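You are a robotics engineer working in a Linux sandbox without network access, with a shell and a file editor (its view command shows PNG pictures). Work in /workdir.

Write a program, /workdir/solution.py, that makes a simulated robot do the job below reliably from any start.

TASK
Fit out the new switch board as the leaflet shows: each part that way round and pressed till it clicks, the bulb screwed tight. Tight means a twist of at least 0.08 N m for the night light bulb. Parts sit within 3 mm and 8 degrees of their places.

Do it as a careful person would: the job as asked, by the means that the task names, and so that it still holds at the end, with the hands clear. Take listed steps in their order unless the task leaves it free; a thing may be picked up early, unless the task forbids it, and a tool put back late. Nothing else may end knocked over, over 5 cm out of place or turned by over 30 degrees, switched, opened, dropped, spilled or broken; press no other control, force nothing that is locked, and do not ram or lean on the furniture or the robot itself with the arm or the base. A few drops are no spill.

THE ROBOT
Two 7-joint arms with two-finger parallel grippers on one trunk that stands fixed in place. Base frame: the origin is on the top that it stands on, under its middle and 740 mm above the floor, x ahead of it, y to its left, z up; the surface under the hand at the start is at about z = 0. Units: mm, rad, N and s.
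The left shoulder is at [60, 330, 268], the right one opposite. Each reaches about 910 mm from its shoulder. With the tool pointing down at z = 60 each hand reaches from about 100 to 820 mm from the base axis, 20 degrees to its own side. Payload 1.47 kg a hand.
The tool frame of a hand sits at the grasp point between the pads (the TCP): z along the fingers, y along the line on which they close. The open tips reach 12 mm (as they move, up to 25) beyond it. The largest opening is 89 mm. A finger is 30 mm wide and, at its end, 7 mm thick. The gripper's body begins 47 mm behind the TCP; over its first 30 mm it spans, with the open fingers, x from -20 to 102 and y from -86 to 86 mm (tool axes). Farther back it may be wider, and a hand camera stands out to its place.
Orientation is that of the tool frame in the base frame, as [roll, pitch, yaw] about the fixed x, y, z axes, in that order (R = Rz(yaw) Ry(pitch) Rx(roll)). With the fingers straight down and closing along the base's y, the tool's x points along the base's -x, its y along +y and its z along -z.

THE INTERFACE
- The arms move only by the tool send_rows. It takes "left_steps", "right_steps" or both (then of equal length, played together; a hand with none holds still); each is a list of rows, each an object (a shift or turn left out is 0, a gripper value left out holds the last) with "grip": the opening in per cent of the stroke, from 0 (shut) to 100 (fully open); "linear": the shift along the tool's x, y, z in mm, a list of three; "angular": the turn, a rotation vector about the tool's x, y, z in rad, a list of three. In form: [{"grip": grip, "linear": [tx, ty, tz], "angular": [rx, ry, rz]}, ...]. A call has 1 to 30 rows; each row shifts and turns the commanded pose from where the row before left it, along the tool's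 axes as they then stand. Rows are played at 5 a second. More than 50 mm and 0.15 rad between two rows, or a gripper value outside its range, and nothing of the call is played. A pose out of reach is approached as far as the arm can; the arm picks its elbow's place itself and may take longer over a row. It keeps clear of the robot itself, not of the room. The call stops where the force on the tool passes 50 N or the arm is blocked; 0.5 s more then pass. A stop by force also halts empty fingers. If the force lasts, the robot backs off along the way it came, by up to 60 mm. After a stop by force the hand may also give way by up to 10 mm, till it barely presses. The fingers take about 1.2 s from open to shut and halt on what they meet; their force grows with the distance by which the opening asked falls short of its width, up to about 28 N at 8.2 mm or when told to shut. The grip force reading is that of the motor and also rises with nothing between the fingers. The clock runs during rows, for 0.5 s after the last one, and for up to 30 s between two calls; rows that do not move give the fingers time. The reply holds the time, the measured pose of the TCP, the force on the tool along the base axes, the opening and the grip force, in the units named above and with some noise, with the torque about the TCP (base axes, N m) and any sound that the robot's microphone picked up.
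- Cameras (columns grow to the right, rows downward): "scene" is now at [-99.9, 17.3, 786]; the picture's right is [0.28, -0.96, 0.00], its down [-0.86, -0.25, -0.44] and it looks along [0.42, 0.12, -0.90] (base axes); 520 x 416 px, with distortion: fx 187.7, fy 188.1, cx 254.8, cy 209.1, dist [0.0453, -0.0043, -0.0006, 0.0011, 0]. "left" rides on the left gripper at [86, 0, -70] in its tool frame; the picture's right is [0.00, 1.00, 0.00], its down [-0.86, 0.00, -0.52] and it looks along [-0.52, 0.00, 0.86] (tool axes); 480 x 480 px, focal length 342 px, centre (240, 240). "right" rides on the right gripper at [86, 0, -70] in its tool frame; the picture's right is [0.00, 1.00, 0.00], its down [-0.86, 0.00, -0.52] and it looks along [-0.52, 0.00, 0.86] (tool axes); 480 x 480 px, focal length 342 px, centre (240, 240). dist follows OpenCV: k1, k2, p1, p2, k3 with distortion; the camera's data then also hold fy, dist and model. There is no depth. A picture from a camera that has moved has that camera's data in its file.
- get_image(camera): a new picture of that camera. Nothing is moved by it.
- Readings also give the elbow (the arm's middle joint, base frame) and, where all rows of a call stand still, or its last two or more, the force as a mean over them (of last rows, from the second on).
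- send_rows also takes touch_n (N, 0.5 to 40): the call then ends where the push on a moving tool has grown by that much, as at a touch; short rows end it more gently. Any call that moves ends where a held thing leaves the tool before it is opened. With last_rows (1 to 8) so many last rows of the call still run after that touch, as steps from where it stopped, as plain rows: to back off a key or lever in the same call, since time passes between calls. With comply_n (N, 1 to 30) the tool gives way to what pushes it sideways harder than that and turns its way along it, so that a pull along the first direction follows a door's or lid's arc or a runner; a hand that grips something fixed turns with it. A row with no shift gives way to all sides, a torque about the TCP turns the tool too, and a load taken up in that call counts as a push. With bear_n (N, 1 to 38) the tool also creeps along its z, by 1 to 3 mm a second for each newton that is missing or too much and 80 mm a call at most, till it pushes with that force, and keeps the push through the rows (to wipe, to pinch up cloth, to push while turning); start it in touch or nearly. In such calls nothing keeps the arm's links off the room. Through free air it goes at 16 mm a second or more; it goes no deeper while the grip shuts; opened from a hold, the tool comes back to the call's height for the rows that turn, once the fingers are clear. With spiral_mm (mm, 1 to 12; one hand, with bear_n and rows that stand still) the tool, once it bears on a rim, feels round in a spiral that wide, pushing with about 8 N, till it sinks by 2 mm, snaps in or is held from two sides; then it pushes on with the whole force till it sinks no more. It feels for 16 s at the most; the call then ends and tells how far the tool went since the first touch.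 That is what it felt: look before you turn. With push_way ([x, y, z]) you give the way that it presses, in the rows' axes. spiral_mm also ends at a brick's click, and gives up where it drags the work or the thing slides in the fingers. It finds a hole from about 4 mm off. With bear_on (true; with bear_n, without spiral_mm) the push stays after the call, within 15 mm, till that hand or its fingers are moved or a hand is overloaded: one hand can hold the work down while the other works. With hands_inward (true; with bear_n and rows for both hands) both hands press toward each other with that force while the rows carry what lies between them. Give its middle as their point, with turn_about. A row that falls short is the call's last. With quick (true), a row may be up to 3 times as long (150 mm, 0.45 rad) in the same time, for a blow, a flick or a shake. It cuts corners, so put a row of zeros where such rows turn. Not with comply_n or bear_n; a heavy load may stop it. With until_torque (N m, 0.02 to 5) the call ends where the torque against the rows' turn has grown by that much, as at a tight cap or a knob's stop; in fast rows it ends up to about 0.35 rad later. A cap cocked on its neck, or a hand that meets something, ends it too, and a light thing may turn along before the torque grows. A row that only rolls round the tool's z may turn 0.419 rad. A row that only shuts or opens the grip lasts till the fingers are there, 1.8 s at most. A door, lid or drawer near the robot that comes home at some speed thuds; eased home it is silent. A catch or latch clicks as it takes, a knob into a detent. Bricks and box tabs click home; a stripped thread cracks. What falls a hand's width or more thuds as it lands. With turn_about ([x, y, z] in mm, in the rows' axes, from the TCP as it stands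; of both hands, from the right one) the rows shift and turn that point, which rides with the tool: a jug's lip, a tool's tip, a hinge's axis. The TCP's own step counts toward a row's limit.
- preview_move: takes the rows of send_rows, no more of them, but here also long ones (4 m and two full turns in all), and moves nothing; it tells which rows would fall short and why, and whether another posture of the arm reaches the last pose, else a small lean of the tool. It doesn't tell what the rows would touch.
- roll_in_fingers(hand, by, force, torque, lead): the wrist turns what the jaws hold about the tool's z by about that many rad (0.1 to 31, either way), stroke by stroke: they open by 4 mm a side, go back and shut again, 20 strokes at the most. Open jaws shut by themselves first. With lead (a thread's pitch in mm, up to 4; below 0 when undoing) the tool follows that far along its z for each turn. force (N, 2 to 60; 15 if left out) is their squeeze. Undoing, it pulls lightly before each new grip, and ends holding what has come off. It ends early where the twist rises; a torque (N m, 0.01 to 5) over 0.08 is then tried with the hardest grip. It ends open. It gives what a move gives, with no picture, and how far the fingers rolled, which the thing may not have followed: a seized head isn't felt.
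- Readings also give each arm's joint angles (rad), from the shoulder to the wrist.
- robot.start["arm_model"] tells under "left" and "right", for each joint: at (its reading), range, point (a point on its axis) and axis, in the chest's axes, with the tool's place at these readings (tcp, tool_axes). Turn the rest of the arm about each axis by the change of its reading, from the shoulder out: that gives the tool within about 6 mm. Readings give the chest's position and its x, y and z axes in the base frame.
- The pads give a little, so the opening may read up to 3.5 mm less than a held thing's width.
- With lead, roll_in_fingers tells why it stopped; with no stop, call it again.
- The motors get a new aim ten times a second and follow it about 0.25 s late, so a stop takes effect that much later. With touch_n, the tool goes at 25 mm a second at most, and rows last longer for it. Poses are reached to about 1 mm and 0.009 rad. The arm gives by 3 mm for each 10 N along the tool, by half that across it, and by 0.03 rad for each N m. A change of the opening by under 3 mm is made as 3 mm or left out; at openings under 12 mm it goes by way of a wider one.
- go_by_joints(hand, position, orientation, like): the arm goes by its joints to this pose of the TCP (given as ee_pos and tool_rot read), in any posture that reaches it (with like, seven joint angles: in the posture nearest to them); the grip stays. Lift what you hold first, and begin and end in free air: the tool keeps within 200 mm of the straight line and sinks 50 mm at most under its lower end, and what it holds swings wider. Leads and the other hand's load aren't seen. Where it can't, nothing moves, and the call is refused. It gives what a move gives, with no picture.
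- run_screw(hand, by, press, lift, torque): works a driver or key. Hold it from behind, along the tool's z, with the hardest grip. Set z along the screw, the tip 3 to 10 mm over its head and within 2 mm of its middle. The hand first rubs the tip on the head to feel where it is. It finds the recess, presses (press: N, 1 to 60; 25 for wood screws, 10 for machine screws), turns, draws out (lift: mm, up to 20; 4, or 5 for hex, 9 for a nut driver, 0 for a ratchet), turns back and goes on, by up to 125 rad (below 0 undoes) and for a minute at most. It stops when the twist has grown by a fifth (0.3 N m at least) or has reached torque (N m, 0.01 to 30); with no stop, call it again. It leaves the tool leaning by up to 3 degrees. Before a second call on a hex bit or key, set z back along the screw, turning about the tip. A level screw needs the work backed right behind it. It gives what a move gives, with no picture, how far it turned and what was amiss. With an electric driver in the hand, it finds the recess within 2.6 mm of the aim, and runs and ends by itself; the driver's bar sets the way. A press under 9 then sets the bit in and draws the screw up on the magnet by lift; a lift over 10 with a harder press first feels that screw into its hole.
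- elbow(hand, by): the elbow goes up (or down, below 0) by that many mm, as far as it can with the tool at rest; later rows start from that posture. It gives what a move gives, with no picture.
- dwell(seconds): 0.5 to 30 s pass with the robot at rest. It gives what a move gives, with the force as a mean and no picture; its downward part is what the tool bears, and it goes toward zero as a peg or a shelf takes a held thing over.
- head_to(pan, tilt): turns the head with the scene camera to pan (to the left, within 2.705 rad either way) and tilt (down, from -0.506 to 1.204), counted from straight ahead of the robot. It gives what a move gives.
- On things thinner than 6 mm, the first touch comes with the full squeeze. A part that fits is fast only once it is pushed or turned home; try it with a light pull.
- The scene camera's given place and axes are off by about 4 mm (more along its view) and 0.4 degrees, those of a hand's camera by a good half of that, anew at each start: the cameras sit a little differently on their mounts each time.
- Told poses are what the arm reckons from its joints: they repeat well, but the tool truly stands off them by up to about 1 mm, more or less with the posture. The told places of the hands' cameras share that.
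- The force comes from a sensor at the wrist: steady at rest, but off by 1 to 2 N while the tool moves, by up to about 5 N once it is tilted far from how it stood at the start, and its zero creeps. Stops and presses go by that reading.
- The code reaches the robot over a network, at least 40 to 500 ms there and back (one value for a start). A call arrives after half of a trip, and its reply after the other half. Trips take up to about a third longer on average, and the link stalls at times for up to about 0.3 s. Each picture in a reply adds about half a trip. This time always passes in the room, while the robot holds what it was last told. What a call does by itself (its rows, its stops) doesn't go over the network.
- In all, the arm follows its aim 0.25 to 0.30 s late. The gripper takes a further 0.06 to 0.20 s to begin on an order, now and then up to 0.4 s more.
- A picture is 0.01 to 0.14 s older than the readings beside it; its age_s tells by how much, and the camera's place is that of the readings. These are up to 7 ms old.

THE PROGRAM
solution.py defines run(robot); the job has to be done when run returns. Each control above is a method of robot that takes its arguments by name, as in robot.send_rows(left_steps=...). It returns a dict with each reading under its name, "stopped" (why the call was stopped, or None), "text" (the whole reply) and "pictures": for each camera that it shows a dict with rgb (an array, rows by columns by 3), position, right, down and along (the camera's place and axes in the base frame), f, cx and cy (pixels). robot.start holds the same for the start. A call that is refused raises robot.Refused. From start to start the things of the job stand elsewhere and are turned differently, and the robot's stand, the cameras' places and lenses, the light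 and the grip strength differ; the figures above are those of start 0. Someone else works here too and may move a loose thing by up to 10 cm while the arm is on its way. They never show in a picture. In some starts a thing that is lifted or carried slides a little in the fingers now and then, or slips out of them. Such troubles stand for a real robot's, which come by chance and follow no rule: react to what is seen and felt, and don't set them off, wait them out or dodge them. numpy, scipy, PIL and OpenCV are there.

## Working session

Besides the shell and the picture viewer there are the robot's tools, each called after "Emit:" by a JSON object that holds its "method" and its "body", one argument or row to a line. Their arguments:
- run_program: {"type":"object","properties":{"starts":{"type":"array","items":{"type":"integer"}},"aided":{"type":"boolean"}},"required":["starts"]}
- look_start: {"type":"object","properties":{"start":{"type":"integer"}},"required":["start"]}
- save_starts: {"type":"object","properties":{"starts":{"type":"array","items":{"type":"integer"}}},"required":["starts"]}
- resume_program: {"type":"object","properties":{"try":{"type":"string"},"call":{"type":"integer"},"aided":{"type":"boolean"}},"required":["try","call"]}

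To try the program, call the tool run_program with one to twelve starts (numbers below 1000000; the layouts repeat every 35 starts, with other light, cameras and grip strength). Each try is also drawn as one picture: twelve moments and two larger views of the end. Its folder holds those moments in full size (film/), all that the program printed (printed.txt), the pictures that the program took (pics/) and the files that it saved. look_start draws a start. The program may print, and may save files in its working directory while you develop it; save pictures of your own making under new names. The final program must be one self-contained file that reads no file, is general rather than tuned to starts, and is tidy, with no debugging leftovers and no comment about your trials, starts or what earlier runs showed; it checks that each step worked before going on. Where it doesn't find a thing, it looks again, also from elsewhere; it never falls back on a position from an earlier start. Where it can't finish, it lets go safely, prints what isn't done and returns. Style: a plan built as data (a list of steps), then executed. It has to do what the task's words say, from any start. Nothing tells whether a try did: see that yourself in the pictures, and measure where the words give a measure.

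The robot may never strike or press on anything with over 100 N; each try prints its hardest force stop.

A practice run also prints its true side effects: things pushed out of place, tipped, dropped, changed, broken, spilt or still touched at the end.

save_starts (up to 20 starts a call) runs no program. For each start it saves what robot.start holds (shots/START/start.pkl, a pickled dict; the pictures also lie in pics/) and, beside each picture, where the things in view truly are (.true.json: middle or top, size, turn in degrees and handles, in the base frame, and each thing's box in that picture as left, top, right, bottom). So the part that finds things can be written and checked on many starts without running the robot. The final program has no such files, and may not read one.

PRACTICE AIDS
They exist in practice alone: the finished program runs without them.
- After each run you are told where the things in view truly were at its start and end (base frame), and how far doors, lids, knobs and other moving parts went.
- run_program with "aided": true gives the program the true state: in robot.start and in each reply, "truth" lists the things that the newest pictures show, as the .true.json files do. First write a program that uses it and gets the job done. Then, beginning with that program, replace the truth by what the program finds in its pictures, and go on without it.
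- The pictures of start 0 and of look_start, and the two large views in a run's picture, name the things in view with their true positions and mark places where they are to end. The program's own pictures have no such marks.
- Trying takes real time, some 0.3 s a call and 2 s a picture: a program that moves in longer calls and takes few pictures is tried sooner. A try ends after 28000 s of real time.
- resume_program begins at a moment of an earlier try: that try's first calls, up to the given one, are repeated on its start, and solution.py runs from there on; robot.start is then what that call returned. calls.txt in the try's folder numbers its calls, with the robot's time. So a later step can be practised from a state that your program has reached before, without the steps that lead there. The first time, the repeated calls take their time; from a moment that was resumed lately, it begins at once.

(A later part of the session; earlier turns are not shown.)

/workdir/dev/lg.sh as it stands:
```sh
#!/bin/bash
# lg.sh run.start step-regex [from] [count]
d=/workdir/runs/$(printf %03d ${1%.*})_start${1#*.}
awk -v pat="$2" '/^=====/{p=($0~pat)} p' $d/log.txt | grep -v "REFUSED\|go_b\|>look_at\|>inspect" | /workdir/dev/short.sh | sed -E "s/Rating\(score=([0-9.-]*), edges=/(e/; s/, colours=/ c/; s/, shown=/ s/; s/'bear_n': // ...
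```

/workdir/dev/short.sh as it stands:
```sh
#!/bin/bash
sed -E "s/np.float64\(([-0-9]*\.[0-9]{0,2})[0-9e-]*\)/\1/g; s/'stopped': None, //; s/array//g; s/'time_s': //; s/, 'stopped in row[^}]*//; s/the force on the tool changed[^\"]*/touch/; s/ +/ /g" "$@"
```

```bash
cd /workdir && cat src/f_hand.py src/d_arm.py
```

```text
# ---------------------------------------------------------------------------- moving a hand

TOUCH = 6.0                                             # a push that ends a move through free air
ROW_SHIFT, ROW_TURN, MOST_ROWS = 30.0, 0.12, 30
JOINT_SWEEP = np.array([22, 22, 14, 16, 9, 10, 4])      # checks for room along a rad of each joint


def rows_between(start, goal, step=ROW_SHIFT):
    """Rows that take the tool straight from one pose to another."""
    way = inverse(start) @ goal
    spin = rotation_vector(way)
    count = math.ceil(max(np.linalg.norm(way[:3, 3]) / step, np.linalg.norm(spin) / ROW_TURN))
    count = min(max(count, 1), MOST_ROWS - 3)
    return [{"linear": (way[:3, 3] @ turn(spin * k / count)[:3, :3] / count).tolist(),
             "angular": (spin / count).tolist()} for k in range(count)]


class Link:
    """The robot's controls and its latest readings."""

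    def __init__(self, robot):
        self.robot = robot
        self.reading = robot.start
        self.clicks = 0

    def call(self, control, **arguments):
        try:
            reply = getattr(self.robot, control)(**arguments)
        except self.robot.Refused as refusal:
            raise Trouble(f"{control} was refused: {refusal}") from None
        if "left_ee_pos" in reply:
            self.reading = reply
        self.clicks += any(sound in str(reply.get("heard")) for sound in ("snap", "click"))
        return reply

    def picture(self, camera):
        return self.call("get_image", camera=camera)["pictures"][camera]


class Hand:
    def __init__(self, link, room, side):
        self.link, self.room, self.side = link, room, side
        start = link.robot.start
        chest = axes(np.array(start["chest axes"][1]), start["chest axes"][2], start["chest position"])
        self.arm = Arm(start["arm_model"][side], chest)
        self.other = None
        self.parking = self.posture     # where it waits while the other hand works
        self.mounts = []            # measurements of how the camera sits off its told place
        self.bench_colour = None    # as this camera shows it
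        self.load = None            # the thing in the fingers
        self.hold = None            # its pose in the tool's frame
        self.aim = self.pose        # the pose that the tool was last told to take

    def read(self, name):
        return np.array(self.link.reading[f"{self.side}_{name}"], float)

    @property
    def pose(self):
        T = shift(*self.read("ee_pos"))
        T[:3, :3] = Rotation.from_euler("xyz", self.read("tool_rot")).as_matrix()
        return T

    @property
    def posture(self):
        return self.read("joint angles")

    @property
    def opening(self):
        return float(np.clip(self.read("width"), 0, STROKE))

    def balls(self, posture=None):
        posture = self.posture if posture is None else posture
        return np.vstack([self.arm.balls(posture), carry_balls(self.arm.tool(posture), hand_balls(self.opening))])

    def clearance(self, postures, opening, other_posture):
        """For each posture, the least gap between the arm, with its load, and anything else."""
        own = hand_balls(opening)
        if self.load:
            corners = carry(self.hold, self.load.kind.shape.edge[::6])
            own = np.vstack([own, np.column_stack([corners, np.zeros(len(corners))])])
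        hand, arm = carry_balls(self.arm.tool(postures), own), self.arm.balls(postures)
        moving = np.concatenate([hand, arm[:, self.arm.link > 1]], 1)
        stout = hand[:, own[:, 3] > 4]
        return np.minimum.reduce([
            self.room.gaps(moving, [self.load]).min(1),
            (hand[..., 2] - hand[..., 3]).min(1) - self.room.unknown,
            ball_gaps(moving[:, moving[0, :, 3] > 4], self.other.balls(other_posture)[None]).min(1) - 15,
            ball_gaps(stout, arm[:, self.arm.link < 4]).min(1) - 10,
            2 * (ball_gaps(arm[:, self.arm.link == 5], arm[:, self.arm.link < 3]).min(1) - 16),
            ball_gaps(hand[:, own[:, 2] > -120], arm[:, (self.arm.link == 4) | (self.arm.link == 5)]).min(1)])

    def act(self, control, **arguments):
        reply = self.link.call(control, **arguments)
        if self.load:
            self.load.pose = self.pose @ self.hold
        return reply

    def send(self, rows, **options):
        return self.act("send_rows", **{f"{self.side}_steps": rows}, **options)

    def glide(self, goal, step=ROW_SHIFT, **options):
        """Move the tool straight toward a pose; tells whether it got there."""
        reply = self.send(rows_between(self.aim, goal, step), **options)
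        distance, angle = gap(self.pose, goal)
        arrived = not reply["stopped"] and distance < 3 and angle < 0.03
        self.aim = goal if arrived else self.pose
        return arrived

    def bear(self, force, rows=6, **options):
        """Push straight down with this force for so many rows."""
        self.send([{}] * rows, bear_n=force, push_way=(-Z @ self.pose[:3, :3]).tolist(), **options)
        self.aim = self.pose

    def rise(self, height, **options):
        return self.glide(shift(z=height) @ self.aim, **options)

    def set_opening(self, opening):
        if abs(opening - self.opening) > 1:
            self.send([{"grip": float(np.clip(100 * opening / STROKE, 0, 100))}])

    def passable(self, start, goal, margin, ceiling):
        """Whether the joints may turn evenly from one posture to the other; margin(postures) is the room needed."""
        postures = np.linspace(start, goal, 3 + int(abs(goal - start) @ JOINT_SWEEP))
        places = self.arm.tool(postures)[:, :3, 3]
        line = np.linspace(places[0], places[-1], len(places))
        if self.load and self.room.inset(places).min() < min(40, self.room.inset(self.pose[:3, 3]) - 20):
            return False
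        return (np.linalg.norm(places - line, axis=1).max() < 170
                and line[:, 2].min() - 40 < places[:, 2].min() and places[:, 2].max() < ceiling
                and (self.clearance(postures, self.opening, self.other.posture) > margin(postures)).all())

    def shortened(self, stops, margin, ceiling=math.inf):
        """As few of the stops as lead from the first to the last; None if they do not."""
        way, at = [], 0
        while at < len(stops) - 1:
            at = next((k for k in range(len(stops) - 1, at, -1)
                       if self.passable(stops[at], stops[k], margin, ceiling)), None)
            if at is None:
                return None
            way.append(stops[at])
        return way

    def plain_route(self, goal, margin):
        """Postures that lead to the goal, up and over, with the tool as low as may be; or None."""
        line = np.linspace(self.posture, goal, 7)
        natural = self.arm.tool(line)
        straight = np.linspace(natural[0, :3, 3], natural[-1, :3, 3], len(line))
        outward = unit((natural[:, :3, 3] - self.arm.shoulder) * (1, 1, 0))
        tracks = (straight, natural[:, :3, 3], *(self.arm.shoulder + radius * outward for radius in (400, 260)))
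        for rise, places in itertools.product((0, 35, 80, 150, 250), tracks):
            wanted = natural.copy()
            wanted[:, :2, 3], wanted[:, 2, 3] = places[:, :2], straight[:, 2] + rise
            raised = shift(z=rise) @ natural[[0, -1]]
            stops = self.arm.solve(np.array([raised[0], *wanted, raised[1]]), line[[0, *range(7), -1]], 10)[0]
            way = self.shortened([line[0], *stops, goal], margin, wanted[:, 2, 3].max() + 60)
            if way:
                return way
        return None

    def winding_route(self, goal, margin):
        """Postures that lead to the goal, found by growing a random tree of ways from either end; or None."""
        def extend(tree, aim):
            way = min(tree, key=lambda way: abs(way[-1] - aim) @ JOINT_SWEEP)
            stop = way[-1] + (aim - way[-1]) * min(1, 12 / (abs(aim - way[-1]) @ JOINT_SWEEP + 1e-9))
            if not self.passable(way[-1], stop, margin, math.inf):
                return None
            tree.append(way + [stop])
            return tree[-1]

        chance, trees = np.random.default_rng(), ([[self.posture]], [[goal]])
        for side in (0, 1) * 400:
            between = self.posture + chance.random() * (goal - self.posture)
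            aim = np.clip(chance.normal(between, 0.6), self.arm.low + 0.1, self.arm.high - 0.1)
            other = way = extend(trees[side], aim)
            while other:
                other = extend(trees[1 - side], way[-1])
                if other and np.allclose(other[-1], way[-1]):
                    return self.shortened((way + other[-2::-1])[::1 - 2 * side], margin)
        return None

    def route(self, goal, searches):
        """Postures that lead to the goal with as much room as can be had; near its ends, less will do."""
        def margin(wanted, postures):
            progress = abs(postures[:, None] - ends) @ JOINT_SWEEP
            return np.minimum(wanted, (at_ends + wanted * progress / 10).min(1))

        ends = np.array([self.posture, goal])
        at_ends = self.clearance(ends, self.opening, self.other.posture) - 3
        for search, wanted in searches:
            way = search(goal, functools.partial(margin, wanted))
            if way:
                return way
        raise Trouble(f"there is no clear way for the {self.side} arm")

    def turn_joints(self, goal):
        """Turn the joints evenly to a posture; tells whether the robot would do it."""
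        pose = self.arm.tool(goal)
        try:
            reply = self.act("go_by_joints", hand=self.side, position=pose[:3, 3].tolist(), like=goal.tolist(),
                             orientation=Rotation.from_matrix(pose[:3, :3]).as_euler("xyz").tolist())
        except Trouble:
            return False
        self.aim = self.pose if reply["stopped"] else pose
        if reply["stopped"]:
            raise Trouble(f"the {self.side} arm was stopped: {reply['stopped']}")
        return True

    def hop(self, goal):
        """Go to a posture, in stages if the robot will not do it in one; tells whether it got there."""
        for _ in range(8):
            start = self.posture
            if self.turn_joints(goal) or gap(self.pose, self.arm.tool(goal)) @ np.array([1, 100]) < 4:
                return True
            if not any(self.turn_joints(start + share * (goal - start)) for share in (0.5, 0.7, 0.3, 0.15)):
                share = min(1, 0.3 / abs(goal - start).max())
                self.glide(self.arm.tool(start + share * (goal - start)))
        return False

    def travel(self, goal):
        """Go to a posture by a clear way, and by another if the robot will not take that one."""
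        plain = [(self.plain_route, 22), (self.plain_route, 10)]
        winding = [(self.winding_route, 10), (self.winding_route, 3)]
        for searches in (plain + winding, winding, winding):
            if abs(goal - self.posture).max() < 0.02 or all(map(self.hop, self.route(goal, searches))):
                return
        raise Trouble(f"the {self.side} arm finds no way")

    def choose_parking(self):
        """Find the folded posture, within a free swing, that is farthest from where the other arm will work."""
        bearings = np.arange(-2.4, 2.5, 0.15)
        now = abs(bearings - self.arm.bearing(self.pose[:3, 3])).argmin()
        work = np.linspace(self.other.arm.shoulder, self.room.board.middle, 6)[:, :2]
        options = []
        for lean, bend in ((-0.7, 2.2), (-0.35, 1.9)):
            postures = np.array([(bearing, lean, 0, bend, 0, np.pi - lean - bend, 0) for bearing in bearings])
            balls = np.array([self.balls(posture)[np.count_nonzero(self.arm.link < 3):] for posture in postures])
            gaps = self.room.gaps(balls).min(1)
            swing = np.array([gaps[min(k, now):max(k, now) + 1].min() for k in range(len(gaps))])
            cost = crowding(self.clearance(postures, STROKE, self.other.posture), 40) + 50 * (swing < min(gaps[now], 20))
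            cost -= np.linalg.norm(balls[:, :, None, :2] - work, axis=-1).min((1, 2)) / 50
            options += zip(cost + 0.3 * abs(bearings - bearings[now]), postures)
        self.parking = cheapest(options)[1]

    def reach(self, poses, opening=STROKE, coming_from=None):
        """The cost and the best posture for the first pose, from which the tool can glide to the others."""
        if any(np.linalg.norm(pose[:3, 3] - self.arm.shoulder) > REACH for pose in poses):
            return math.inf, None
        first, cost = self.arm.postures(poses[0])
        if not len(first):
            return math.inf, None
        first, cost = first[:10], cost[:10]
        cost = cost + 0.12 * abs(first - (self.posture if coming_from is None else coming_from)).sum(1)
        cost += crowding(self.clearance(first, opening, self.other.parking) - 8, 25)
        for pose in poses[1:]:
            postures, reached = self.arm.solve(pose, first)
            links = self.arm.balls(postures)[:, self.arm.link > 1]
            cost += np.where(reached, self.arm.strain(postures), math.inf) / (len(poses) - 1)
            cost += crowding(self.room.gaps(links).min(1) - 8, 40)
        return cost.min(), first[cost.argmin()]

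    def awkwardness(self, places):
        """How badly the places suit this arm for being far from it or close to it."""
        distance = np.linalg.norm((np.asarray(places) - self.arm.shoulder)[..., :2], axis=-1)
        return (np.maximum(distance - 550, 0) / 130) ** 2 + (np.maximum(260 - distance, 0) / 80) ** 2

    def look(self):
        """A new picture from this hand's camera."""
        return self.view_of(self.link.picture(self.side))

    def measure_mount(self, picture):
        """See from the open fingers how the camera truly sits on the hand."""
        view, outline = View(picture, CAMERA), finger_outline(self.opening)
        shifts = np.vstack([disc(9, 1) + Z * z for z in range(-9, 10)])
        seen = refine([view], outline, scan([view], outline, [UPRIGHT], shifts, 1)[0][1], [3] * 3 + [0.004] * 3)
        mount = inverse(seen @ CAMERA) @ CAMERA
        self.mounts.append([*mount[:3, 3], *rotation_vector(mount)])

    def view_of(self, picture):
        if len(self.mounts) < 7 and self.opening > STROKE - 1:
            self.measure_mount(picture)
        view = View(picture, self.pose @ CAMERA @ nudge(np.median(self.mounts or [np.zeros(6)], 0)))
        view.screens = [Thing(fingers(self.opening), self.pose)]
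        view.block_out(np.vstack([self.arm.balls(self.posture)[self.arm.link < 5], self.other.balls()]))
        self.bench_colour = self.room.judge_colours(view, self.bench_colour)
        return view


def crowding(clearance, ample):
    """The cost of a clearance: none when it is ample, without bounds when there is none."""
    return np.where(clearance > 0, 4 * np.maximum(1 - clearance / ample, 0) ** 2, math.inf)


# ---------------------------------------------------------------------------- arms

# The links of the right arm with all joints at zero, from its shoulder:
# the joints before the link, the two ends of its axis, and its radius.
LINKS = (
    (0, (0, 0, -250), (0, 0, -70), 50), (1, (0, 0, 0), (0, 70, 0), 54),
    (2, (0, 75, 0), (0, 75, 105), 52), (2, (0, 40, 105), (0, 0, 105), 52),
    (3, (0, 0, 150), (0, 0, 200), 48), (3, (20, 0, 240), (52, 10, 293), 52),
    (4, (52, -30, 293), (52, -65, 293), 52), (4, (26, -65, 315), (-25, -65, 360), 50),
    (4, (-25, -10, 360), (-25, 0, 410), 50), (5, (-25, 0, 450), (-25, 0, 520), 46),
    (5, (-25, -45, 545), (-25, -60, 635), 42), (6, (-25, 0, 635), (-101, 0, 625), 44),
    (6, (-101, 0, 660), (-101, 0, 720), 44))
REACH = 915.0
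JOINT_MARGIN = 0.08


class Arm:
    """The kinematics of one arm. Postures may come in batches."""

    def __init__(self, model, chest):
        undone, twists, self.points, self.axes = np.eye(4), [], [], []
        for point, axis, angle in zip(carry(chest, model["point"]), unit(model["axis"]), model["at"]):
            axis = chest[:3, :3] @ axis
            self.points.append(carry(undone, point))
            self.axes.append(undone[:3, :3] @ axis)
            undone = undone @ about(point, -axis * angle)
            twist = np.zeros((4, 4))
            twist[:3, :3] = np.cross(np.eye(3), self.axes[-1])
            twist[:3, 3] = -twist[:3, :3] @ self.points[-1]
            twists.append(twist)
        self.points, self.axes, self.twists = np.array(self.points), np.array(self.axes), np.array(twists)
        self.home = undone @ chest @ axes(np.array(model["tool_axes"][1]), model["tool_axes"][2], model["tcp"])
        self.low, self.high = (np.array(model["range"]) + (JOINT_MARGIN, -JOINT_MARGIN)).T
        self.shoulder = self.points[0]
        mirror = np.array([1, np.sign(self.axes[0, 2]), 1])
        balls = [(link, *self.shoulder + mirror * point, radius) for link, a, b, radius in LINKS
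                 for point in np.linspace(a, b, 2 + int(math.dist(a, b) / 45))]
        self.link = np.array(balls)[:, 0].astype(int)
        self.link_balls = np.array(balls)[:, 1:]

    def frames(self, posture):
        """How each link has moved from where it is with all joints at zero."""
        angle = np.asarray(posture)[..., None, None]
        steps = np.eye(4) + np.sin(angle) * self.twists + (1 - np.cos(angle)) * (self.twists @ self.twists)
        frames = [np.broadcast_to(np.eye(4), steps[..., 0, :, :].shape)]
        for k in range(7):
            frames.append(frames[-1] @ steps[..., k, :, :])
        return np.stack(frames, -3)

    def tool(self, posture):
        return self.frames(posture)[..., 7, :, :] @ self.home

    def balls(self, posture):
        frames = self.frames(posture)[..., self.link, :3, :]
        centres = (frames[..., :3] @ self.link_balls[:, :3, None])[..., 0] + frames[..., 3]
        return np.concatenate([centres, np.broadcast_to(self.link_balls[:, 3:], centres[..., :1].shape)], -1)

    def jacobian(self, postures):
        """The tool's poses and how they change with the joints, with lengths in units of 300 mm."""
        frames = self.frames(postures)
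        tool = frames[:, 7] @ self.home
        axis = (frames[:, :7, :3, :3] @ self.axes[..., None])[..., 0]
        point = (frames[:, :7, :3, :3] @ self.points[..., None])[..., 0] + frames[:, :7, :3, 3]
        return tool, np.concatenate([np.cross(axis, tool[:, None, :3, 3] - point) / 300, axis], -1).swapaxes(1, 2)

    def solve(self, poses, seeds, rounds=25):
        """Postures near the seeds that reach the poses, and which of them truly do."""
        postures = np.array(seeds, float)
        for _ in range(rounds):
            tool, jacobian = self.jacobian(postures)
            miss = np.hstack([(poses[..., :3, 3] - tool[:, :3, 3]) / 300,
                              rotation_vector(poses[..., :3, :3] @ tool[:, :3, :3].swapaxes(1, 2))])
            size = np.linalg.norm(miss, axis=1)
            if size.max() < 1e-4:
                break
            square = jacobian @ jacobian.swapaxes(1, 2) + (1e-4 + 0.05 * size ** 2)[:, None, None] * np.eye(6)
            step = (jacobian.swapaxes(1, 2) @ np.linalg.solve(square, miss[..., None]))[..., 0]
            postures = np.clip(postures + np.clip(step, -0.8, 0.8), self.low, self.high)
        return postures, size < 2e-3

    def strain(self, postures):
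        """How awkward the postures are: near a limit or a singularity, or with the elbow low."""
        slack = np.minimum(postures - self.low, self.high - postures)
        deftness = np.linalg.svd(self.jacobian(postures)[1], compute_uv=False)[:, -1]
        frames = self.frames(postures)
        elbow, wrist = (frames[:, k, :3] @ np.append(self.points[k], 1) - self.shoulder for k in (3, 5))
        line = unit(wrist)
        out, up = (unit(v - line * np.sum(v * line, 1, keepdims=True)) for v in (elbow, Z))
        swivel = np.arccos(np.clip(np.sum(out * up, 1), -1, 1))
        return (3 * np.sum(np.maximum(1 - slack / 0.35, 0) ** 2, 1) + 6 * np.maximum(1 - deftness / 0.25, 0) ** 2
                + 0.5 * swivel ** 2 + np.maximum(abs(postures[:, 2]) - 1.6, 0))

    def bearing(self, point):
        """The angle of the first joint that turns the arm toward a point."""
        return math.atan2(point[1] - self.shoulder[1], point[0] - self.shoulder[0]) * self.axes[0, 2]

    def postures(self, pose):
        """The distinct postures that reach a pose, with their strain, the easiest first."""
        bearing = self.bearing(carry(pose, (0, 0, -200)))
        seeds = [(bearing - 0.6 * swing, 0.2, swing, 1.6, roll, bend, spin)
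                 for swing in (-1.2, -0.5, 0, 0.5, 1.2) for spin in (-1.9, 0, 1.9)
                 for roll, bend in ((0, 1.2), (1.6, 1.0), (-1.6, 1.0), (0, -0.7))]
        postures, reached = self.solve(pose, np.clip(seeds, self.low, self.high))
        postures = postures[reached]
        if not len(postures):
            return postures, np.zeros(0)
        strain, kept = self.strain(postures), []
        for k in np.argsort(strain):
            if all(abs(postures[k] - postures[j]).max() > 0.2 for j in kept):
                kept.append(k)
        return postures[kept], strain[kept]
```

```bash
cd /workdir && dev/lg.sh 17.17 "right switch" 0 90 | cut -c1-190
```

```text
===== fit the right switch module
 #266 t550 r 1 {'grip': 100} [-44.7 143.4 110.1] F [-0.3 -0.3 0.1] w 88.8 
 #267 pic57 right cpu0
 identify 328 switch_module@[-44.8 151.7 12. ] up[1.0, 0.0, 0.0] yaw90 m0.87 z1.9 287 switch_module@[-44.9 151.6 12. ] up[-1.0, 0.0, 0.0] yaw-90 m0.81 z1.9
 #269 pic58 right cpu0
 identify 562 switch_module@[-44.6 152.4 13.6] up[1.0, 0.01, -0.03] yaw91 m0.82 z1.9 496 switch_module@[-44.6 152.4 13.7] up[-1.0, -0.01, -0.04] yaw-89 m0.77 z1.9
 <inspect switch_module@[-44.6 152.4 13.6] up[1.0, 0.01, -0.03] yaw91 m0.82 z1.9 
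 <plan_move Move right cost11.1 w40 open54/54 lean39/52 
 >pick switch_module@[-44.6 152.4 13.6] up[1.0, 0.01, -0.03] yaw91 m0.82 z1.9
fit the right switch module: there is no clear way for the right arm
 >back_off
 #271 pic59 right cpu0
 identify 325 switch_module@[-44.9 151.6 12. ] up[1.0, 0.0, 0.0] yaw90 m0.87 z1.9 286 switch_module@[-45. 151.6 12. ] up[-1.0, 0.0, 0.0] yaw-90 m0.81 z1.9
 #273 pic60 right cpu0
 identify 598 switch_module@[-44.8 151.9 12. ] up[1.0, 0.0, 0.0] yaw90 m0.80 z1.9 526 switch_module@[-44.8 151.9 12. ] up[-1.0, 0.0, 0.0] yaw-89 m0.74 z1.9
 <inspect switch_module@[-44.8 151.9 12. ] up[1.0, 0.0, 0.0] yaw90 m0.80 z1.9 
 >set_aside switch_module@[-44.8 151.9 12. ] up[1.0, 0.0, 0.0] yaw90 m0.80 z1.9
 <plan_move Move right cost7.7 w40 open54/54 lean38/52 
 >pick switch_module@[-44.8 151.9 12. ] up[1.0, 0.0, 0.0] yaw90 m0.80 z1.9
fit the right switch module: there is no clear way for the right arm
 >back_off
 #274 pic61 right cpu24
 identify 332 switch_module@[-44.2 152.4 12. ] up[1.0, 0.0, 0.0] yaw90 m0.80 z1.3 298 switch_module@[-44. 152.4 12. ] up[-1.0, 0.0, 0.0] yaw-90 m0.76 z1.3
 #276 pic62 right cpu0
 identify 626 switch_module@[-44.8 151.9 12. ] up[1.0, 0.0, 0.0] yaw90 m0.82 z1.9 544 switch_module@[-44.8 151.9 12. ] up[-1.0, 0.0, 0.0] yaw-90 m0.76 z1.9
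 <inspect switch_module@[-44.8 151.9 12. ] up[1.0, 0.0, 0.0] yaw90 m0.82 z1.9 
 >set_aside switch_module@[-44.8 151.9 12. ] up[1.0, 0.0, 0.0] yaw90 m0.82 z1.9
 <plan_move Move right cost7.7 w40 open54/54 lean52/38 
 >pick switch_module@[-44.8 151.9 12. ] up[1.0, 0.0, 0.0] yaw90 m0.82 z1.9
fit the right switch module: there is no clear way for the right arm
 >back_off
 #278 pic63 right cpu0
 identify 324 switch_module@[-45. 151.7 12. ] up[1.0, 0.0, 0.0] yaw90 m0.87 z1.9 289 switch_module@[-45.1 151.7 12. ] up[-1.0, 0.0, 0.0] yaw-90 m0.81 z1.9
 #280 pic64 right cpu0
 identify 571 switch_module@[-44.6 152.4 13.5] up[1.0, 0.01, -0.04] yaw90 m0.84 z1.9 498 switch_module@[-44.6 152.4 13.5] up[-1.0, -0.01, -0.05] yaw-90 m0.78 z1.9
 <inspect switch_module@[-44.6 152.4 13.5] up[1.0, 0.01, -0.04] yaw90 m0.84 z1.9 
 >shove switch_module@[-44.6 152.4 13.5] up[1.0, 0.01, -0.04] yaw90 m0.84 z1.9
 #281 t663 r 1 {'grip': 0} [-60.5 135.8 177. ] F [-0.6 -0.3 0.2] w 0.0 cpu6
 #283 t672 r 3 {'touch_n': 6.0} [-77.8 151.8 29.5] F [-0.5 -0.6 0.3] w 0.0 
 #284 t676 r 17 {'touch_n': 6.0} [-27.9 152.3 30.4] F [-0.7 -0.5 0.2] w 0.0 
 #285 t677 r 1 [-32.5 152.9 30.2] F [-0.5 -0.3 0.2] w 0.0 
 #286 t678 r 3 [-33.3 152.5 92.7] F [-0.4 -0.3 0.1] w 0.0 
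 #288 t686 r 1 {'grip': 100} [-17.3 152.3 109.2] F [-0.6 -0.4 -0.1] w 88.8 
 #289 pic65 right cpu0
 identify 305 switch_module@[ 1.7 151.7 12. ] up[1.0, 0.0, 0.0] yaw84 m0.75 z1.9 242 switch_module@[ 5.9 151.2 12. ] up[-1.0, 0.0, 0.0] yaw84 m0.73 z1.9
 #292 pic66 right cpu0
 identify 539 switch_module@[ 0.8 151.7 13.1] up[1.0, -0.0, -0.01] yaw84 m0.83 z1.9 479 switch_module@[ 0.7 151.8 12. ] up[-1.0, 0.0, 0.0] yaw-96 m0.72 z1.9
 <inspect switch_module@[ 0.8 151.7 13.1] up[1.0, -0.0, -0.01] yaw84 m0.83 z1.9 
 >set_aside switch_module@[ 0.8 151.7 13.1] up[1.0, -0.0, -0.01] yaw84 m0.83 z1.9
 <plan_move Move right cost8.1 w40 open54/54 lean53/38 
 >pick switch_module@[ 0.8 151.7 13.1] up[1.0, -0.0, -0.01] yaw84 m0.83 z1.9
fit the right switch module: there is no clear way for the right arm
 >back_off
 #293 t722 r 3 [-33.3 151.3 165.6] F [-0.3 -0.4 0.2] w 88.8 cpu21
FAILED fit the right switch module
```

View /workdir/runs/017_start17/film.png

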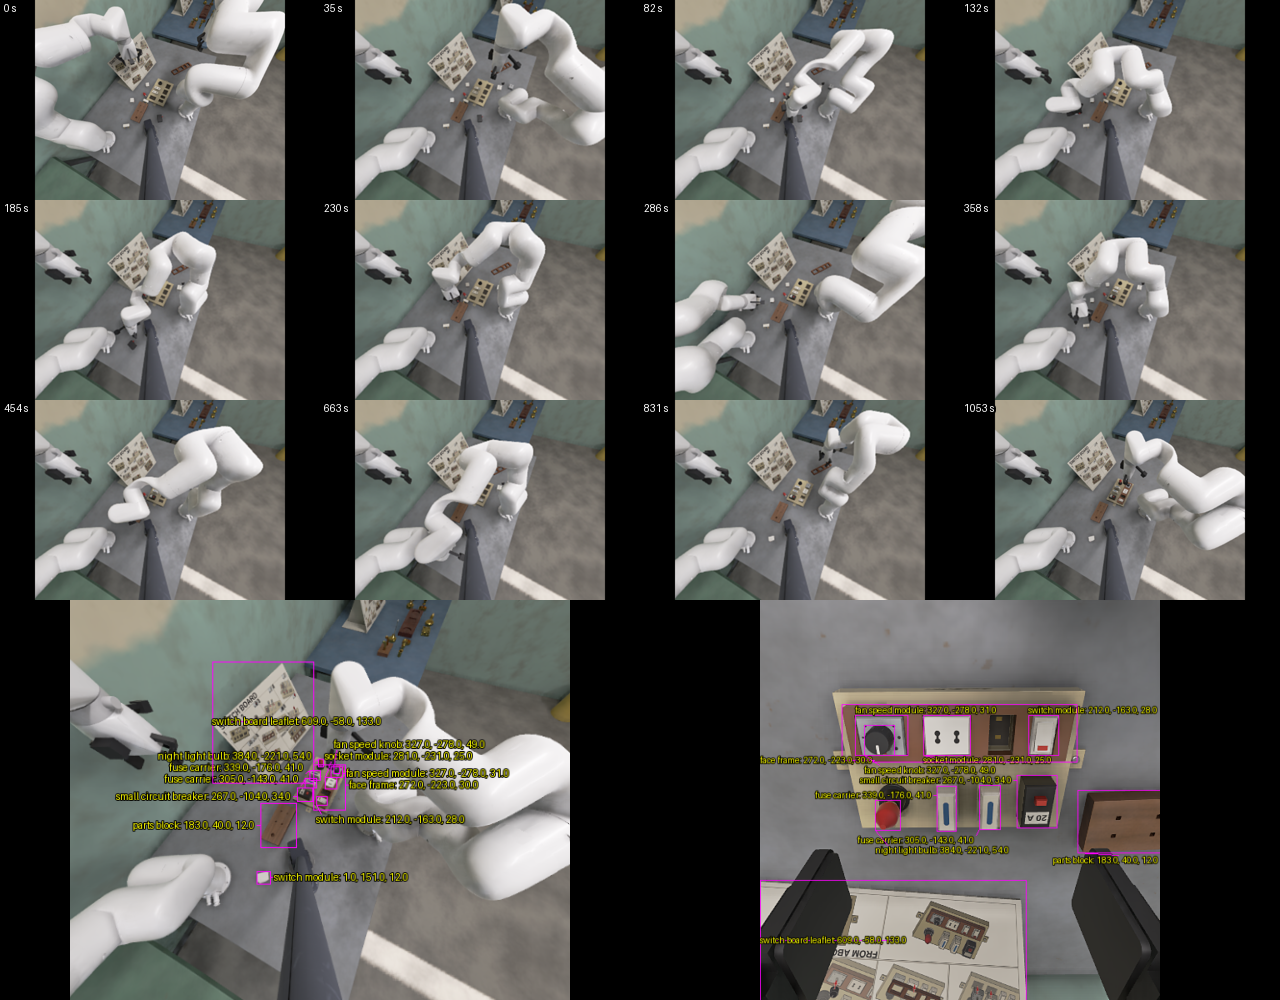

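```bash
cd /workdir && cat src/e_room.py; cat dev/t29.py; sed -n 1,60p dev/rp.py
```

```text
# ---------------------------------------------------------------------------- the room

def pole(radius, a, b):
    return np.vstack([ring(radius, z, x, y, 12) for x, y, z in (a, b)])


def fixture(name, solids, pose=UPRIGHT):
    return Thing(Kind(name, Shape([("any", points) for points in solids], pitch=300.0)), pose)


MAST = fixture("mast", [pole(53, (0, 0, 0), (0, 0, 82)), slab(224, 74, 78, 112, -20),
                        pole(22, (0, 0, 100), (-155, 0, 710))])
HEAD = fixture("head", [pole(22, (-155, 0, 710), (-155, 0, 880)), pole(80, (-120, 0, 740), (-120, 0, 900))])
FEET = [fixture("arm's foot", [pole(66, (60, y, 0), (60, y, 25)), slab(60, 70, 0, 70, -8, y)])
        for y in (330, -330)]
BENCH_LOW, BENCH_HIGH = np.array([(-650, -360), (650, 440)])    # the bench's top, in the board's frame
WALL = fixture("wall", [slab(4000, 200, 0, 1500, 0, BENCH_HIGH[1] + 100)])
FAR = 60.0          # clearances beyond this are all alike


def ball_gaps(balls, others):
    """For each ball, the gap to the nearest of the others."""
    a, b = balls[..., :3], others[..., :3]
    square = np.sum(a * a, -1)[..., None] + np.sum(b * b, -1)[..., None, :] - 2 * a @ b.swapaxes(-1, -2)
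    return (np.sqrt(np.maximum(square, 0)) - others[..., None, :, 3]).min(-1) - balls[..., 3]


def carry_balls(poses, balls):
    centres = balls[:, :3] @ poses[..., :3, :3].swapaxes(-1, -2) + poses[..., None, :3, 3]
    return np.concatenate([centres, np.broadcast_to(balls[:, 3:], centres[..., :1].shape)], -1)


class Room:
    """What is known of the bench and of the things on it."""

    def __init__(self):
        self.fixtures = [MAST, HEAD, *FEET]
        self.board = None
        self.things = []
        self.unknown = 300.0        # things not yet seen may be so high
        self.lost_at = None         # where a part that is sought was last known to be
        self.mirages = []           # where a part seemed to be, but was not

    def set_board(self, pose):
        """Put the board at a pose, with the parts that are set in it and the wall behind it."""
        if self.board is None:
            self.board = Thing(BOARD, pose)
            self.things.append(self.board)
        self.board.pose = pose
        self.fixtures = [MAST, HEAD, *FEET, Thing(WALL.kind, pose)]
        for thing in self.things:
            if thing.seat is not None:
                thing.pose = pose @ thing.seat

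    def forget(self, thing):
        self.things = self.others(thing)

    def lose(self, thing):
        self.forget(thing)
        self.lost_at = thing.middle * (1, 1, 0)

    def missing(self, but=()):
        """The kinds of which fewer are known than there are, if these things do not count."""
        known = [thing.kind for thing in self.others(*but)]
        return [kind for kind in (*PARTS, BLOCK) if known.count(kind) < kind.count]

    def credible(self, thing):
        """Whether a thing matches well enough, for the place where it was seen, to be worth a closer look."""
        expected = self.lost_at is not None and math.dist(thing.middle, self.lost_at) < 120
        mirages = sum(math.dist(thing.middle[:2], place[:2]) < 30 for place in self.mirages)
        return thing.match > 0.5 - 0.15 * expected + 0.15 * min(mirages, 2)

    def others(self, *things):
        return [thing for thing in self.things if thing not in things]

    def loose(self, kinds=PARTS):
        return [thing for thing in self.things if thing.kind in kinds and thing.seat is None]

    def spots(self):
        """Places spread over the bench."""
        grid = np.mgrid[BENCH_LOW[0]:BENCH_HIGH[0]:40, BENCH_LOW[1]:BENCH_HIGH[1]:40, 15:16]
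        return carry(self.board.pose, grid.reshape(3, -1).T)

    def space(self, points, but=()):
        """How far the points are from the nearest thing."""
        return np.min([thing.kind.shape.distance(carry(inverse(thing.pose), points))
                       for thing in self.fixtures + self.others(*but)], 0)

    def floors(self, place):
        """The heights at which a thing with its middle over this place can rest."""
        for thing in self.things:
            if thing.kind.floors and (abs(carry(inverse(thing.pose), place)) < thing.kind.shape.highs[0])[:2].all():
                return thing.kind.floors
        return (0,)

    def has_room_for(self, thing):
        """Whether a thing could be where it is without being sunk in another."""
        return (thing.bottom > min(self.floors(thing.middle)) - 5
                and self.space(thing.middle[None], self.loose([BOARD, BLOCK]))[0] > 3)

    def inset(self, points):
        """How far the points lie within the bench's rim."""
        if self.board is None:
            return 520 - np.linalg.norm(points[..., :2] - (330, 0), axis=-1)
        local = carry(inverse(self.board.pose), points)[..., :2]
        return np.minimum(local - BENCH_LOW, BENCH_HIGH - local).min(-1)

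    def gaps(self, balls, but=()):
        """For each ball, the gap to the bench or to the nearest thing on it."""
        flat = balls.reshape(-1, 4)
        gaps = np.minimum(flat[:, 2] - flat[:, 3], FAR)
        for thing in self.fixtures + self.others(*but):
            shape, local = thing.kind.shape, carry(inverse(thing.pose), flat[:, :3])
            near = np.flatnonzero((abs(local - shape.middle) - shape.half).max(1) - flat[:, 3] < gaps)
            if len(near):
                gaps[near] = np.minimum(gaps[near], shape.distance(local[near]) - flat[near, 3])
        return gaps.reshape(balls.shape[:-1])

    def judge_colours(self, view, last_bench_colour=None):
        """Sort the view's colours against that of the bare bench, which is returned."""
        view.free &= ~view.cover([MAST, *FEET], 2)
        bare = view.free & (self.inset(view.ground_map(0)) > 0) & ~view.cover(self.things + view.screens, 3)
        if bare.sum() < 5000 and last_bench_colour is not None:
            colour = last_bench_colour
        else:
            colour = np.median(view.log[bare if bare.sum() > 1000 else view.free], 0)
        view.sort_colours(bare, colour)
        return colour


from rp import *
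for a in sys.argv[1:]:
    n,k,name=a.split(':'); f,v=Run(n).state(int(k)); room=f.room
    th=min([t for t in room.loose() if name in t.kind.name],key=lambda t:math.dist(v.pixels(t.middle),(240,200))); print(brief(th)); t0=time.time()
    G=grips_of(th.kind); print(len(G.poses),'grips %.1fs'%(time.time()-t0)); c=grip_costs(room,th,th.pose)[0]; print({w:np.isfinite(c[G.widths==w]).sum() for w in np.unique(G.widths)})
    f.pick=lambda t,m:print('pick',m.hand.side,m.cost,m.width,m.source.opening,(t.pose@m.grip)[:3,2]); f.put_down=lambda e:0; t0=time.time(); print(f.set_aside(th),time.time()-t0); t0=time.time()
    try: h,hov,A,B=plan_shove(room,f.hands,th); print('shove',h.side,A[:3,3],B[:3,3],A[:3,1],A[:3,2],time.time()-t0)
    except Trouble as e: print(e)
from lib import *
from PIL import Image
KINDS={k.name:k for k in PARTS+(BOARD,BLOCK,LEAFLET)}
class Fake:
    class Refused(Exception): pass
    def __init__(self,st): self.start=st
class Run:
    def __init__(self,n):
        n=str(n).split('.'); self.dir=glob.glob(f'/workdir/runs/{int(n[0]):03d}_'+('start'+n[1] if len(n)>1 else '*'))[0]; self.s=int(self.dir.split('start')[1].split('_')[0])
        self.log=pickle.load(open(self.dir+'/log.pkl','rb'))
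        self.files=sorted([f for f in glob.glob(self.dir+'/pics/*.png') if '/000_' not in f],key=lambda f:int(os.path.basename(f).split('_')[0]))
        self.st=pickle.load(open(self.dir+'/start.pkl','rb')) if os.path.exists(self.dir+'/start.pkl') else start(self.s%35)
    def state(self,k):
        e=self.log[k-1]; f=Fitter(Fake(self.st)); f.link.reading=e['reading']; room=f.room; room.unknown=e['unknown']
        room.things=[Thing(KINDS[n],p,z,m,s) for n,p,z,m,s in e['things']]
        if room.things: room.board=room.things[0]; room.fixtures.append(Thing(WALL.kind,room.board.pose))
        for h in f.hands:
            d=e['hands'][h.side]; h.mounts=list(d['mounts']); h.bench_colour=d['bench']; h.hold=d['hold']; h.parking=d['parking']; h.load=None if d['load'] is None else room.things[d['load']]; h.aim=h.pose
        f.hand=next((h for h in f.hands if h.side==e['camera']),f.hand)
        pic=dict(e['picture'],rgb=np.array(Image.open(self.files[k-1]).convert('RGB')))
        f.link.picture=lambda c:pic
        f.truth=e['truth']
        return f,(f.scene_view() if e['camera']=='scene' else f.hand.look())
def brief(t):
    if t is None: return 'None'
    R = t.pose
    return '%s@%s up%s yaw%.0f m%.2f z%.1f' % (t.kind.name.replace(' ', '_'), t.middle.round(1), R[2, :3].round(2).tolist(), math.degrees(math.atan2(R[1, 1], R[0, 1])), t.match, t.zoom)
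if __name__=='__main__':
    # rp.py run[:pic,pic..] ... [-o overlay]
    ims=[]
    for a in sys.argv[1:]:
        if a[0]=='-': continue
        n,ks=a.split(':'); r=Run(n)
        for k in map(int,ks.split(',')):
            f,v=r.state(k); ims.append(overlay(v,f.room.things if '-o' in sys.argv else [],1.25,label=f'{n}:{k}'))
    cols=3 if len(ims)>4 else 2
    while len(ims)%cols: ims.append(ims[0]*0)
    ims=[cv2.resize(i,(600,600)) for i in ims]
    Image.fromarray(np.vstack([np.hstack(ims[i:i+cols]) for i in range(0,len(ims),cols)])).save('/workdir/v/a.png')
```

```bash
cd /workdir && dev/lg.sh 17.17 "breaker" 0 200 | grep -v "^ #" | cut -c1-170 | head -70; dev/lg.sh 17.17 "left switch" 0 200 | grep -v "^ #" | cut -c1-170 | head -50
```

```text
===== fit the circuit breaker
 identify 535 circuit_breaker@[ 70.8 -101.5 17. ] up[1.0, 0.0, 0.0] yaw167 m0.86 z1.9 433 circuit_breaker@[ 72.9 -92.7 17. ] up[1.0, 0.0, 0.0] yaw-13 m0.83 z1.9
 <inspect circuit_breaker@[ 70.8 -101.5 17. ] up[1.0, 0.0, 0.0] yaw167 m0.86 z1.9 
 >set_aside circuit_breaker@[ 70.8 -101.5 17. ] up[1.0, 0.0, 0.0] yaw167 m0.86 z1.9
 <plan_move Move right cost7.5 w56 open70/70 lean8/8 
 >pick circuit_breaker@[ 70.8 -101.5 17. ] up[1.0, 0.0, 0.0] yaw167 m0.86 z1.9
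 refit circuit breaker e0.85 c0.84 s1.00
 <confirm circuit_breaker@[ 70.7 -101.5 16.9] up[1.0, 0.0, 0.0] yaw167 m0.86 z1.9
 took [-0.1 0.4 -0. ] [ 0.1 -0. -0. ]deg (e0.81 c0.75 s1.0)
 >put_down
 agree 0.78 0.78 [ 0. -0. -0.1] [ 0. -0.1 -0. ]deg 1017
 <see_hold [0. 0. 0.] [0. 0. 0.]deg
 <set_aside True 
 identify 564 circuit_breaker@[242.5 211.2 17. ] up[1.0, 0.0, 0.0] yaw90 m0.84 z1.9 387 circuit_breaker@[251.4 211.1 17. ] up[-1.0, 0.0, 0.0] yaw90 m0.73 z1.8
 <inspect circuit_breaker@[242.5 211.2 17. ] up[1.0, 0.0, 0.0] yaw90 m0.84 z1.9 
 >set_aside circuit_breaker@[242.5 211.2 17. ] up[1.0, 0.0, 0.0] yaw90 m0.84 z1.9
 <plan_move Move right cost4.3 w56 open70/70 lean15/15 
 >pick circuit_breaker@[242.5 211.2 17. ] up[1.0, 0.0, 0.0] yaw90 m0.84 z1.9
 refit circuit breaker e0.89 c0.99 s1.00
 <confirm circuit_breaker@[241.7 210.7 17.9] up[1.0, 0.0, 0.0] yaw90 m0.84 z1.9
 took [-0.1 0.2 -0.1] [ 0.2 -0.2 -0. ]deg (e0.80 c0.99 s1.0)
 >put_down
 agree 0.62 0.63 [-0.1 -0. -0. ] [0. 0.4 0. ]deg 726
 <see_hold [0. 0. 0.] [0. 0. 0.]deg
 <set_aside True 
 identify 577 circuit_breaker@[-40.8 153.2 17. ] up[1.0, 0.0, 0.0] yaw-150 m0.90 z1.9 447 circuit_breaker@[-45.3 160.9 17. ] up[-1.0, 0.0, 0.0] yaw-150 m0.81 z1.9
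 <inspect circuit_breaker@[-40.8 153.2 17. ] up[1.0, 0.0, 0.0] yaw-150 m0.90 z1.9 
 >set_aside circuit_breaker@[-40.8 153.2 17. ] up[1.0, 0.0, 0.0] yaw-150 m0.90 z1.9
 <plan_move Move right cost3.8 w56 open70/70 lean15/15 
 >pick circuit_breaker@[-40.8 153.2 17. ] up[1.0, 0.0, 0.0] yaw-150 m0.90 z1.9
 refit circuit breaker e0.78 c0.86 s1.00
 <confirm circuit_breaker@[-40.4 153.3 17.5] up[1.0, 0.0, 0.0] yaw-150 m0.90 z1.9
 took [ 0.1 0.1 -0.2] [ 0. -0.1 0. ]deg (e0.78 c0.99 s1.0)
 >put_down
 agree 0.29 0.52 [-3.1 0. -0.5] [ 0. -0.7 -0. ]deg 793
 <see_hold [-3.1 0. -0.5] [ 0. -0.7 -0. ]deg
 <set_aside True 
 identify 530 circuit_breaker@[242.6 211.2 17. ] up[1.0, 0.0, 0.0] yaw150 m0.83 z1.9 380 circuit_breaker@[247. 218.9 17. ] up[1.0, 0.0, 0.0] yaw-30 m0.74 z1.8
 <inspect circuit_breaker@[242.6 211.2 17. ] up[1.0, 0.0, 0.0] yaw150 m0.83 z1.9 
 <plan_move Move right cost7.6 w56 open70/70 lean30/60 
 >pick circuit_breaker@[242.6 211.2 17. ] up[1.0, 0.0, 0.0] yaw150 m0.83 z1.9
 refit circuit breaker e0.81 c0.75 s1.00
 <confirm circuit_breaker@[243.2 211.3 16.9] up[1.0, 0.0, 0.0] yaw150 m0.83 z1.9
 took [0.9 0.5 0.6] [-0.1 -0.1 -0. ]deg (e0.75 c0.53 s1.0)
 agree 0.49 0.81 [-2.7 -0. -0.2] [0. 2. 0.]deg 726
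 <see_hold [-2.7 -0. -0.2] [ 0. 2. -0.]deg
 refit board e0.89 c0.77 s0.18
 <see_seat [-2.8 -3.1 -0.3] [0. 0. 0.1]deg
 agree 0.82 0.82 [-0. -0. 0.1] [ 0. 0. -0.]deg 726
 <see_hold [0. 0. 0.] [0. 0. 0.]deg
 refit board e0.85 c0.55 s0.16
 <see_seat [-0.2 -0.1 0.8] [0. 0. 0.1]deg
 entered [-0.6 0.4 1.3] [0. 0.5 0.2]deg
 entered [-0.6 0.4 1.3] [0. 0.5 0.2]deg
 entered [-0.4 0.6 1.3] [0.2 0.8 0.1]deg
 entered [-0.5 0.8 0.7] [0.2 1.3 0.2]deg
===== fit the left switch module
 identify 286 switch_module@[ 416.1 -100.9 12. ] up[1.0, 0.0, 0.0] yaw-12 m0.75 z1.9 263 switch_module@[ 415.2 -105.1 12. ] up[-1.0, 0.0, 0.0] yaw-12 m0.76 z1.9
 <inspect switch_module@[ 416.1 -100.9 12. ] up[1.0, 0.0, 0.0] yaw-12 m0.75 z1.9 
 >set_aside switch_module@[ 416.1 -100.9 12. ] up[1.0, 0.0, 0.0] yaw-12 m0.75 z1.9
 <plan_move Move right cost3.4 w40 open54/54 lean15/15 
 >pick switch_module@[ 416.1 -100.9 12. ] up[1.0, 0.0, 0.0] yaw-12 m0.75 z1.9
 refit switch module e0.83 c0.80 s1.00
 <confirm switch_module@[ 416.2 -100.6 12.7] up[1.0, 0.0, 0.0] yaw-12 m0.75 z1.9
 took [-0.3 0.1 0.2] [-0.1 -0.1 -0.1]deg (e0.80 c0.30 s1.0)
 >put_down
 agree 0.65 0.66 [-0. 0.1 0. ] [-0. -0.3 0. ]deg 414
 <see_hold [0. 0. 0.] [0. 0. 0.]deg
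 <set_aside True 
 identify 268 switch_module@[237.3 210.1 12. ] up[1.0, 0.0, 0.0] yaw90 m0.77 z1.9 247 switch_module@[237.4 210.1 12. ] up[-1.0, 0.0, 0.0] yaw-90 m0.73 z1.9
 <inspect switch_module@[237.3 210.1 12. ] up[1.0, 0.0, 0.0] yaw90 m0.77 z1.9 
 >set_aside switch_module@[237.3 210.1 12. ] up[1.0, 0.0, 0.0] yaw90 m0.77 z1.9
 <plan_move Move right cost5.8 w40 open54/54 lean15/15 
 >pick switch_module@[237.3 210.1 12. ] up[1.0, 0.0, 0.0] yaw90 m0.77 z1.9
 refit switch module e0.88 c0.70 s1.00
 <confirm switch_module@[237.6 209.5 12.1] up[1.0, 0.0, 0.0] yaw90 m0.77 z1.9
 took [ 0.1 0.6 -0.3] [-0.1 -0.1 -0.1]deg (e0.75 c-0.40 s1.0)
 >put_down
 agree 0.69 0.69 [ 0. 0. -0.] [-0. -0.2 -0. ]deg 489
 <see_hold [0. 0. 0.] [0. 0. 0.]deg
 <set_aside True 
 identify 321 switch_module@[-45.1 151.8 12.3] up[1.0, 0.0, -0.0] yaw90 m0.86 z1.9 283 switch_module@[-40.9 151.7 12. ] up[1.0, 0.0, 0.0] yaw-90 m0.80 z1.9
 <inspect switch_module@[-45.1 151.8 12.3] up[1.0, 0.0, -0.0] yaw90 m0.86 z1.9 
 <plan_move Move right cost11.6 w40 open54/54 lean38/52 
 >pick switch_module@[-45.1 151.8 12.3] up[1.0, 0.0, -0.0] yaw90 m0.86 z1.9
fit the left switch module: there is no clear way for the right arm
 >back_off
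 identify 334 switch_module@[306.4 73.6 12. ] up[1.0, 0.0, 0.0] yaw164 m0.83 z1.9 262 switch_module@[307.6 77.7 12. ] up[-1.0, 0.0, 0.0] yaw164 m0.76 z1.9
 <inspect switch_module@[306.4 73.6 12. ] up[1.0, 0.0, 0.0] yaw164 m0.83 z1.9 
 <plan_move Move right cost14.2 w40 open54/54 lean45/45 
 >pick switch_module@[306.4 73.6 12. ] up[1.0, 0.0, 0.0] yaw164 m0.83 z1.9
 refit switch module e0.92 c0.59 s1.00
 <confirm switch_module@[306.4 73.7 12. ] up[1.0, 0.0, 0.0] yaw164 m0.83 z1.9
 took [-0.1 -0.5 -0.6] [-0.1 -0. 0.1]deg (e0.84 c0.69 s1.0)
 agree 0.46 0.55 [-2.7 0.1 -2.1] [-0. 0.7 0. ]deg 471
 <see_hold [-2.7 0.1 -2.1] [-0. 0.7 -0. ]deg
 refit board e0.90 c0.90 s0.21
 <see_seat [-0.9 1. 0.1] [0. 0. 0.1]deg
 agree 0.55 0.66 [-0.2 -0.1 2.5] [-0. 4.4 -0. ]deg 471
 <see_hold [-0.2 -0.1 2.5] [ 0. 4.4 -0. ]deg
 refit board e0.81 c0.85 s0.25
 <see_seat [ 0.5 0.3 -0. ] [ 0. 0. -0.1]deg
 entered [-0.4 -0.1 7.9] [ 0.1 0.5 -0.1]deg
 entered [-0.4 -0.1 7.9] [ 0.1 0.5 -0.1]deg
 entered [-0.3 -0.4 5.5] [0.1 0.7 0.1]deg
 entered [-0.1 -0.3 3.9] [ 0.4 0.9 -0. ]deg
```

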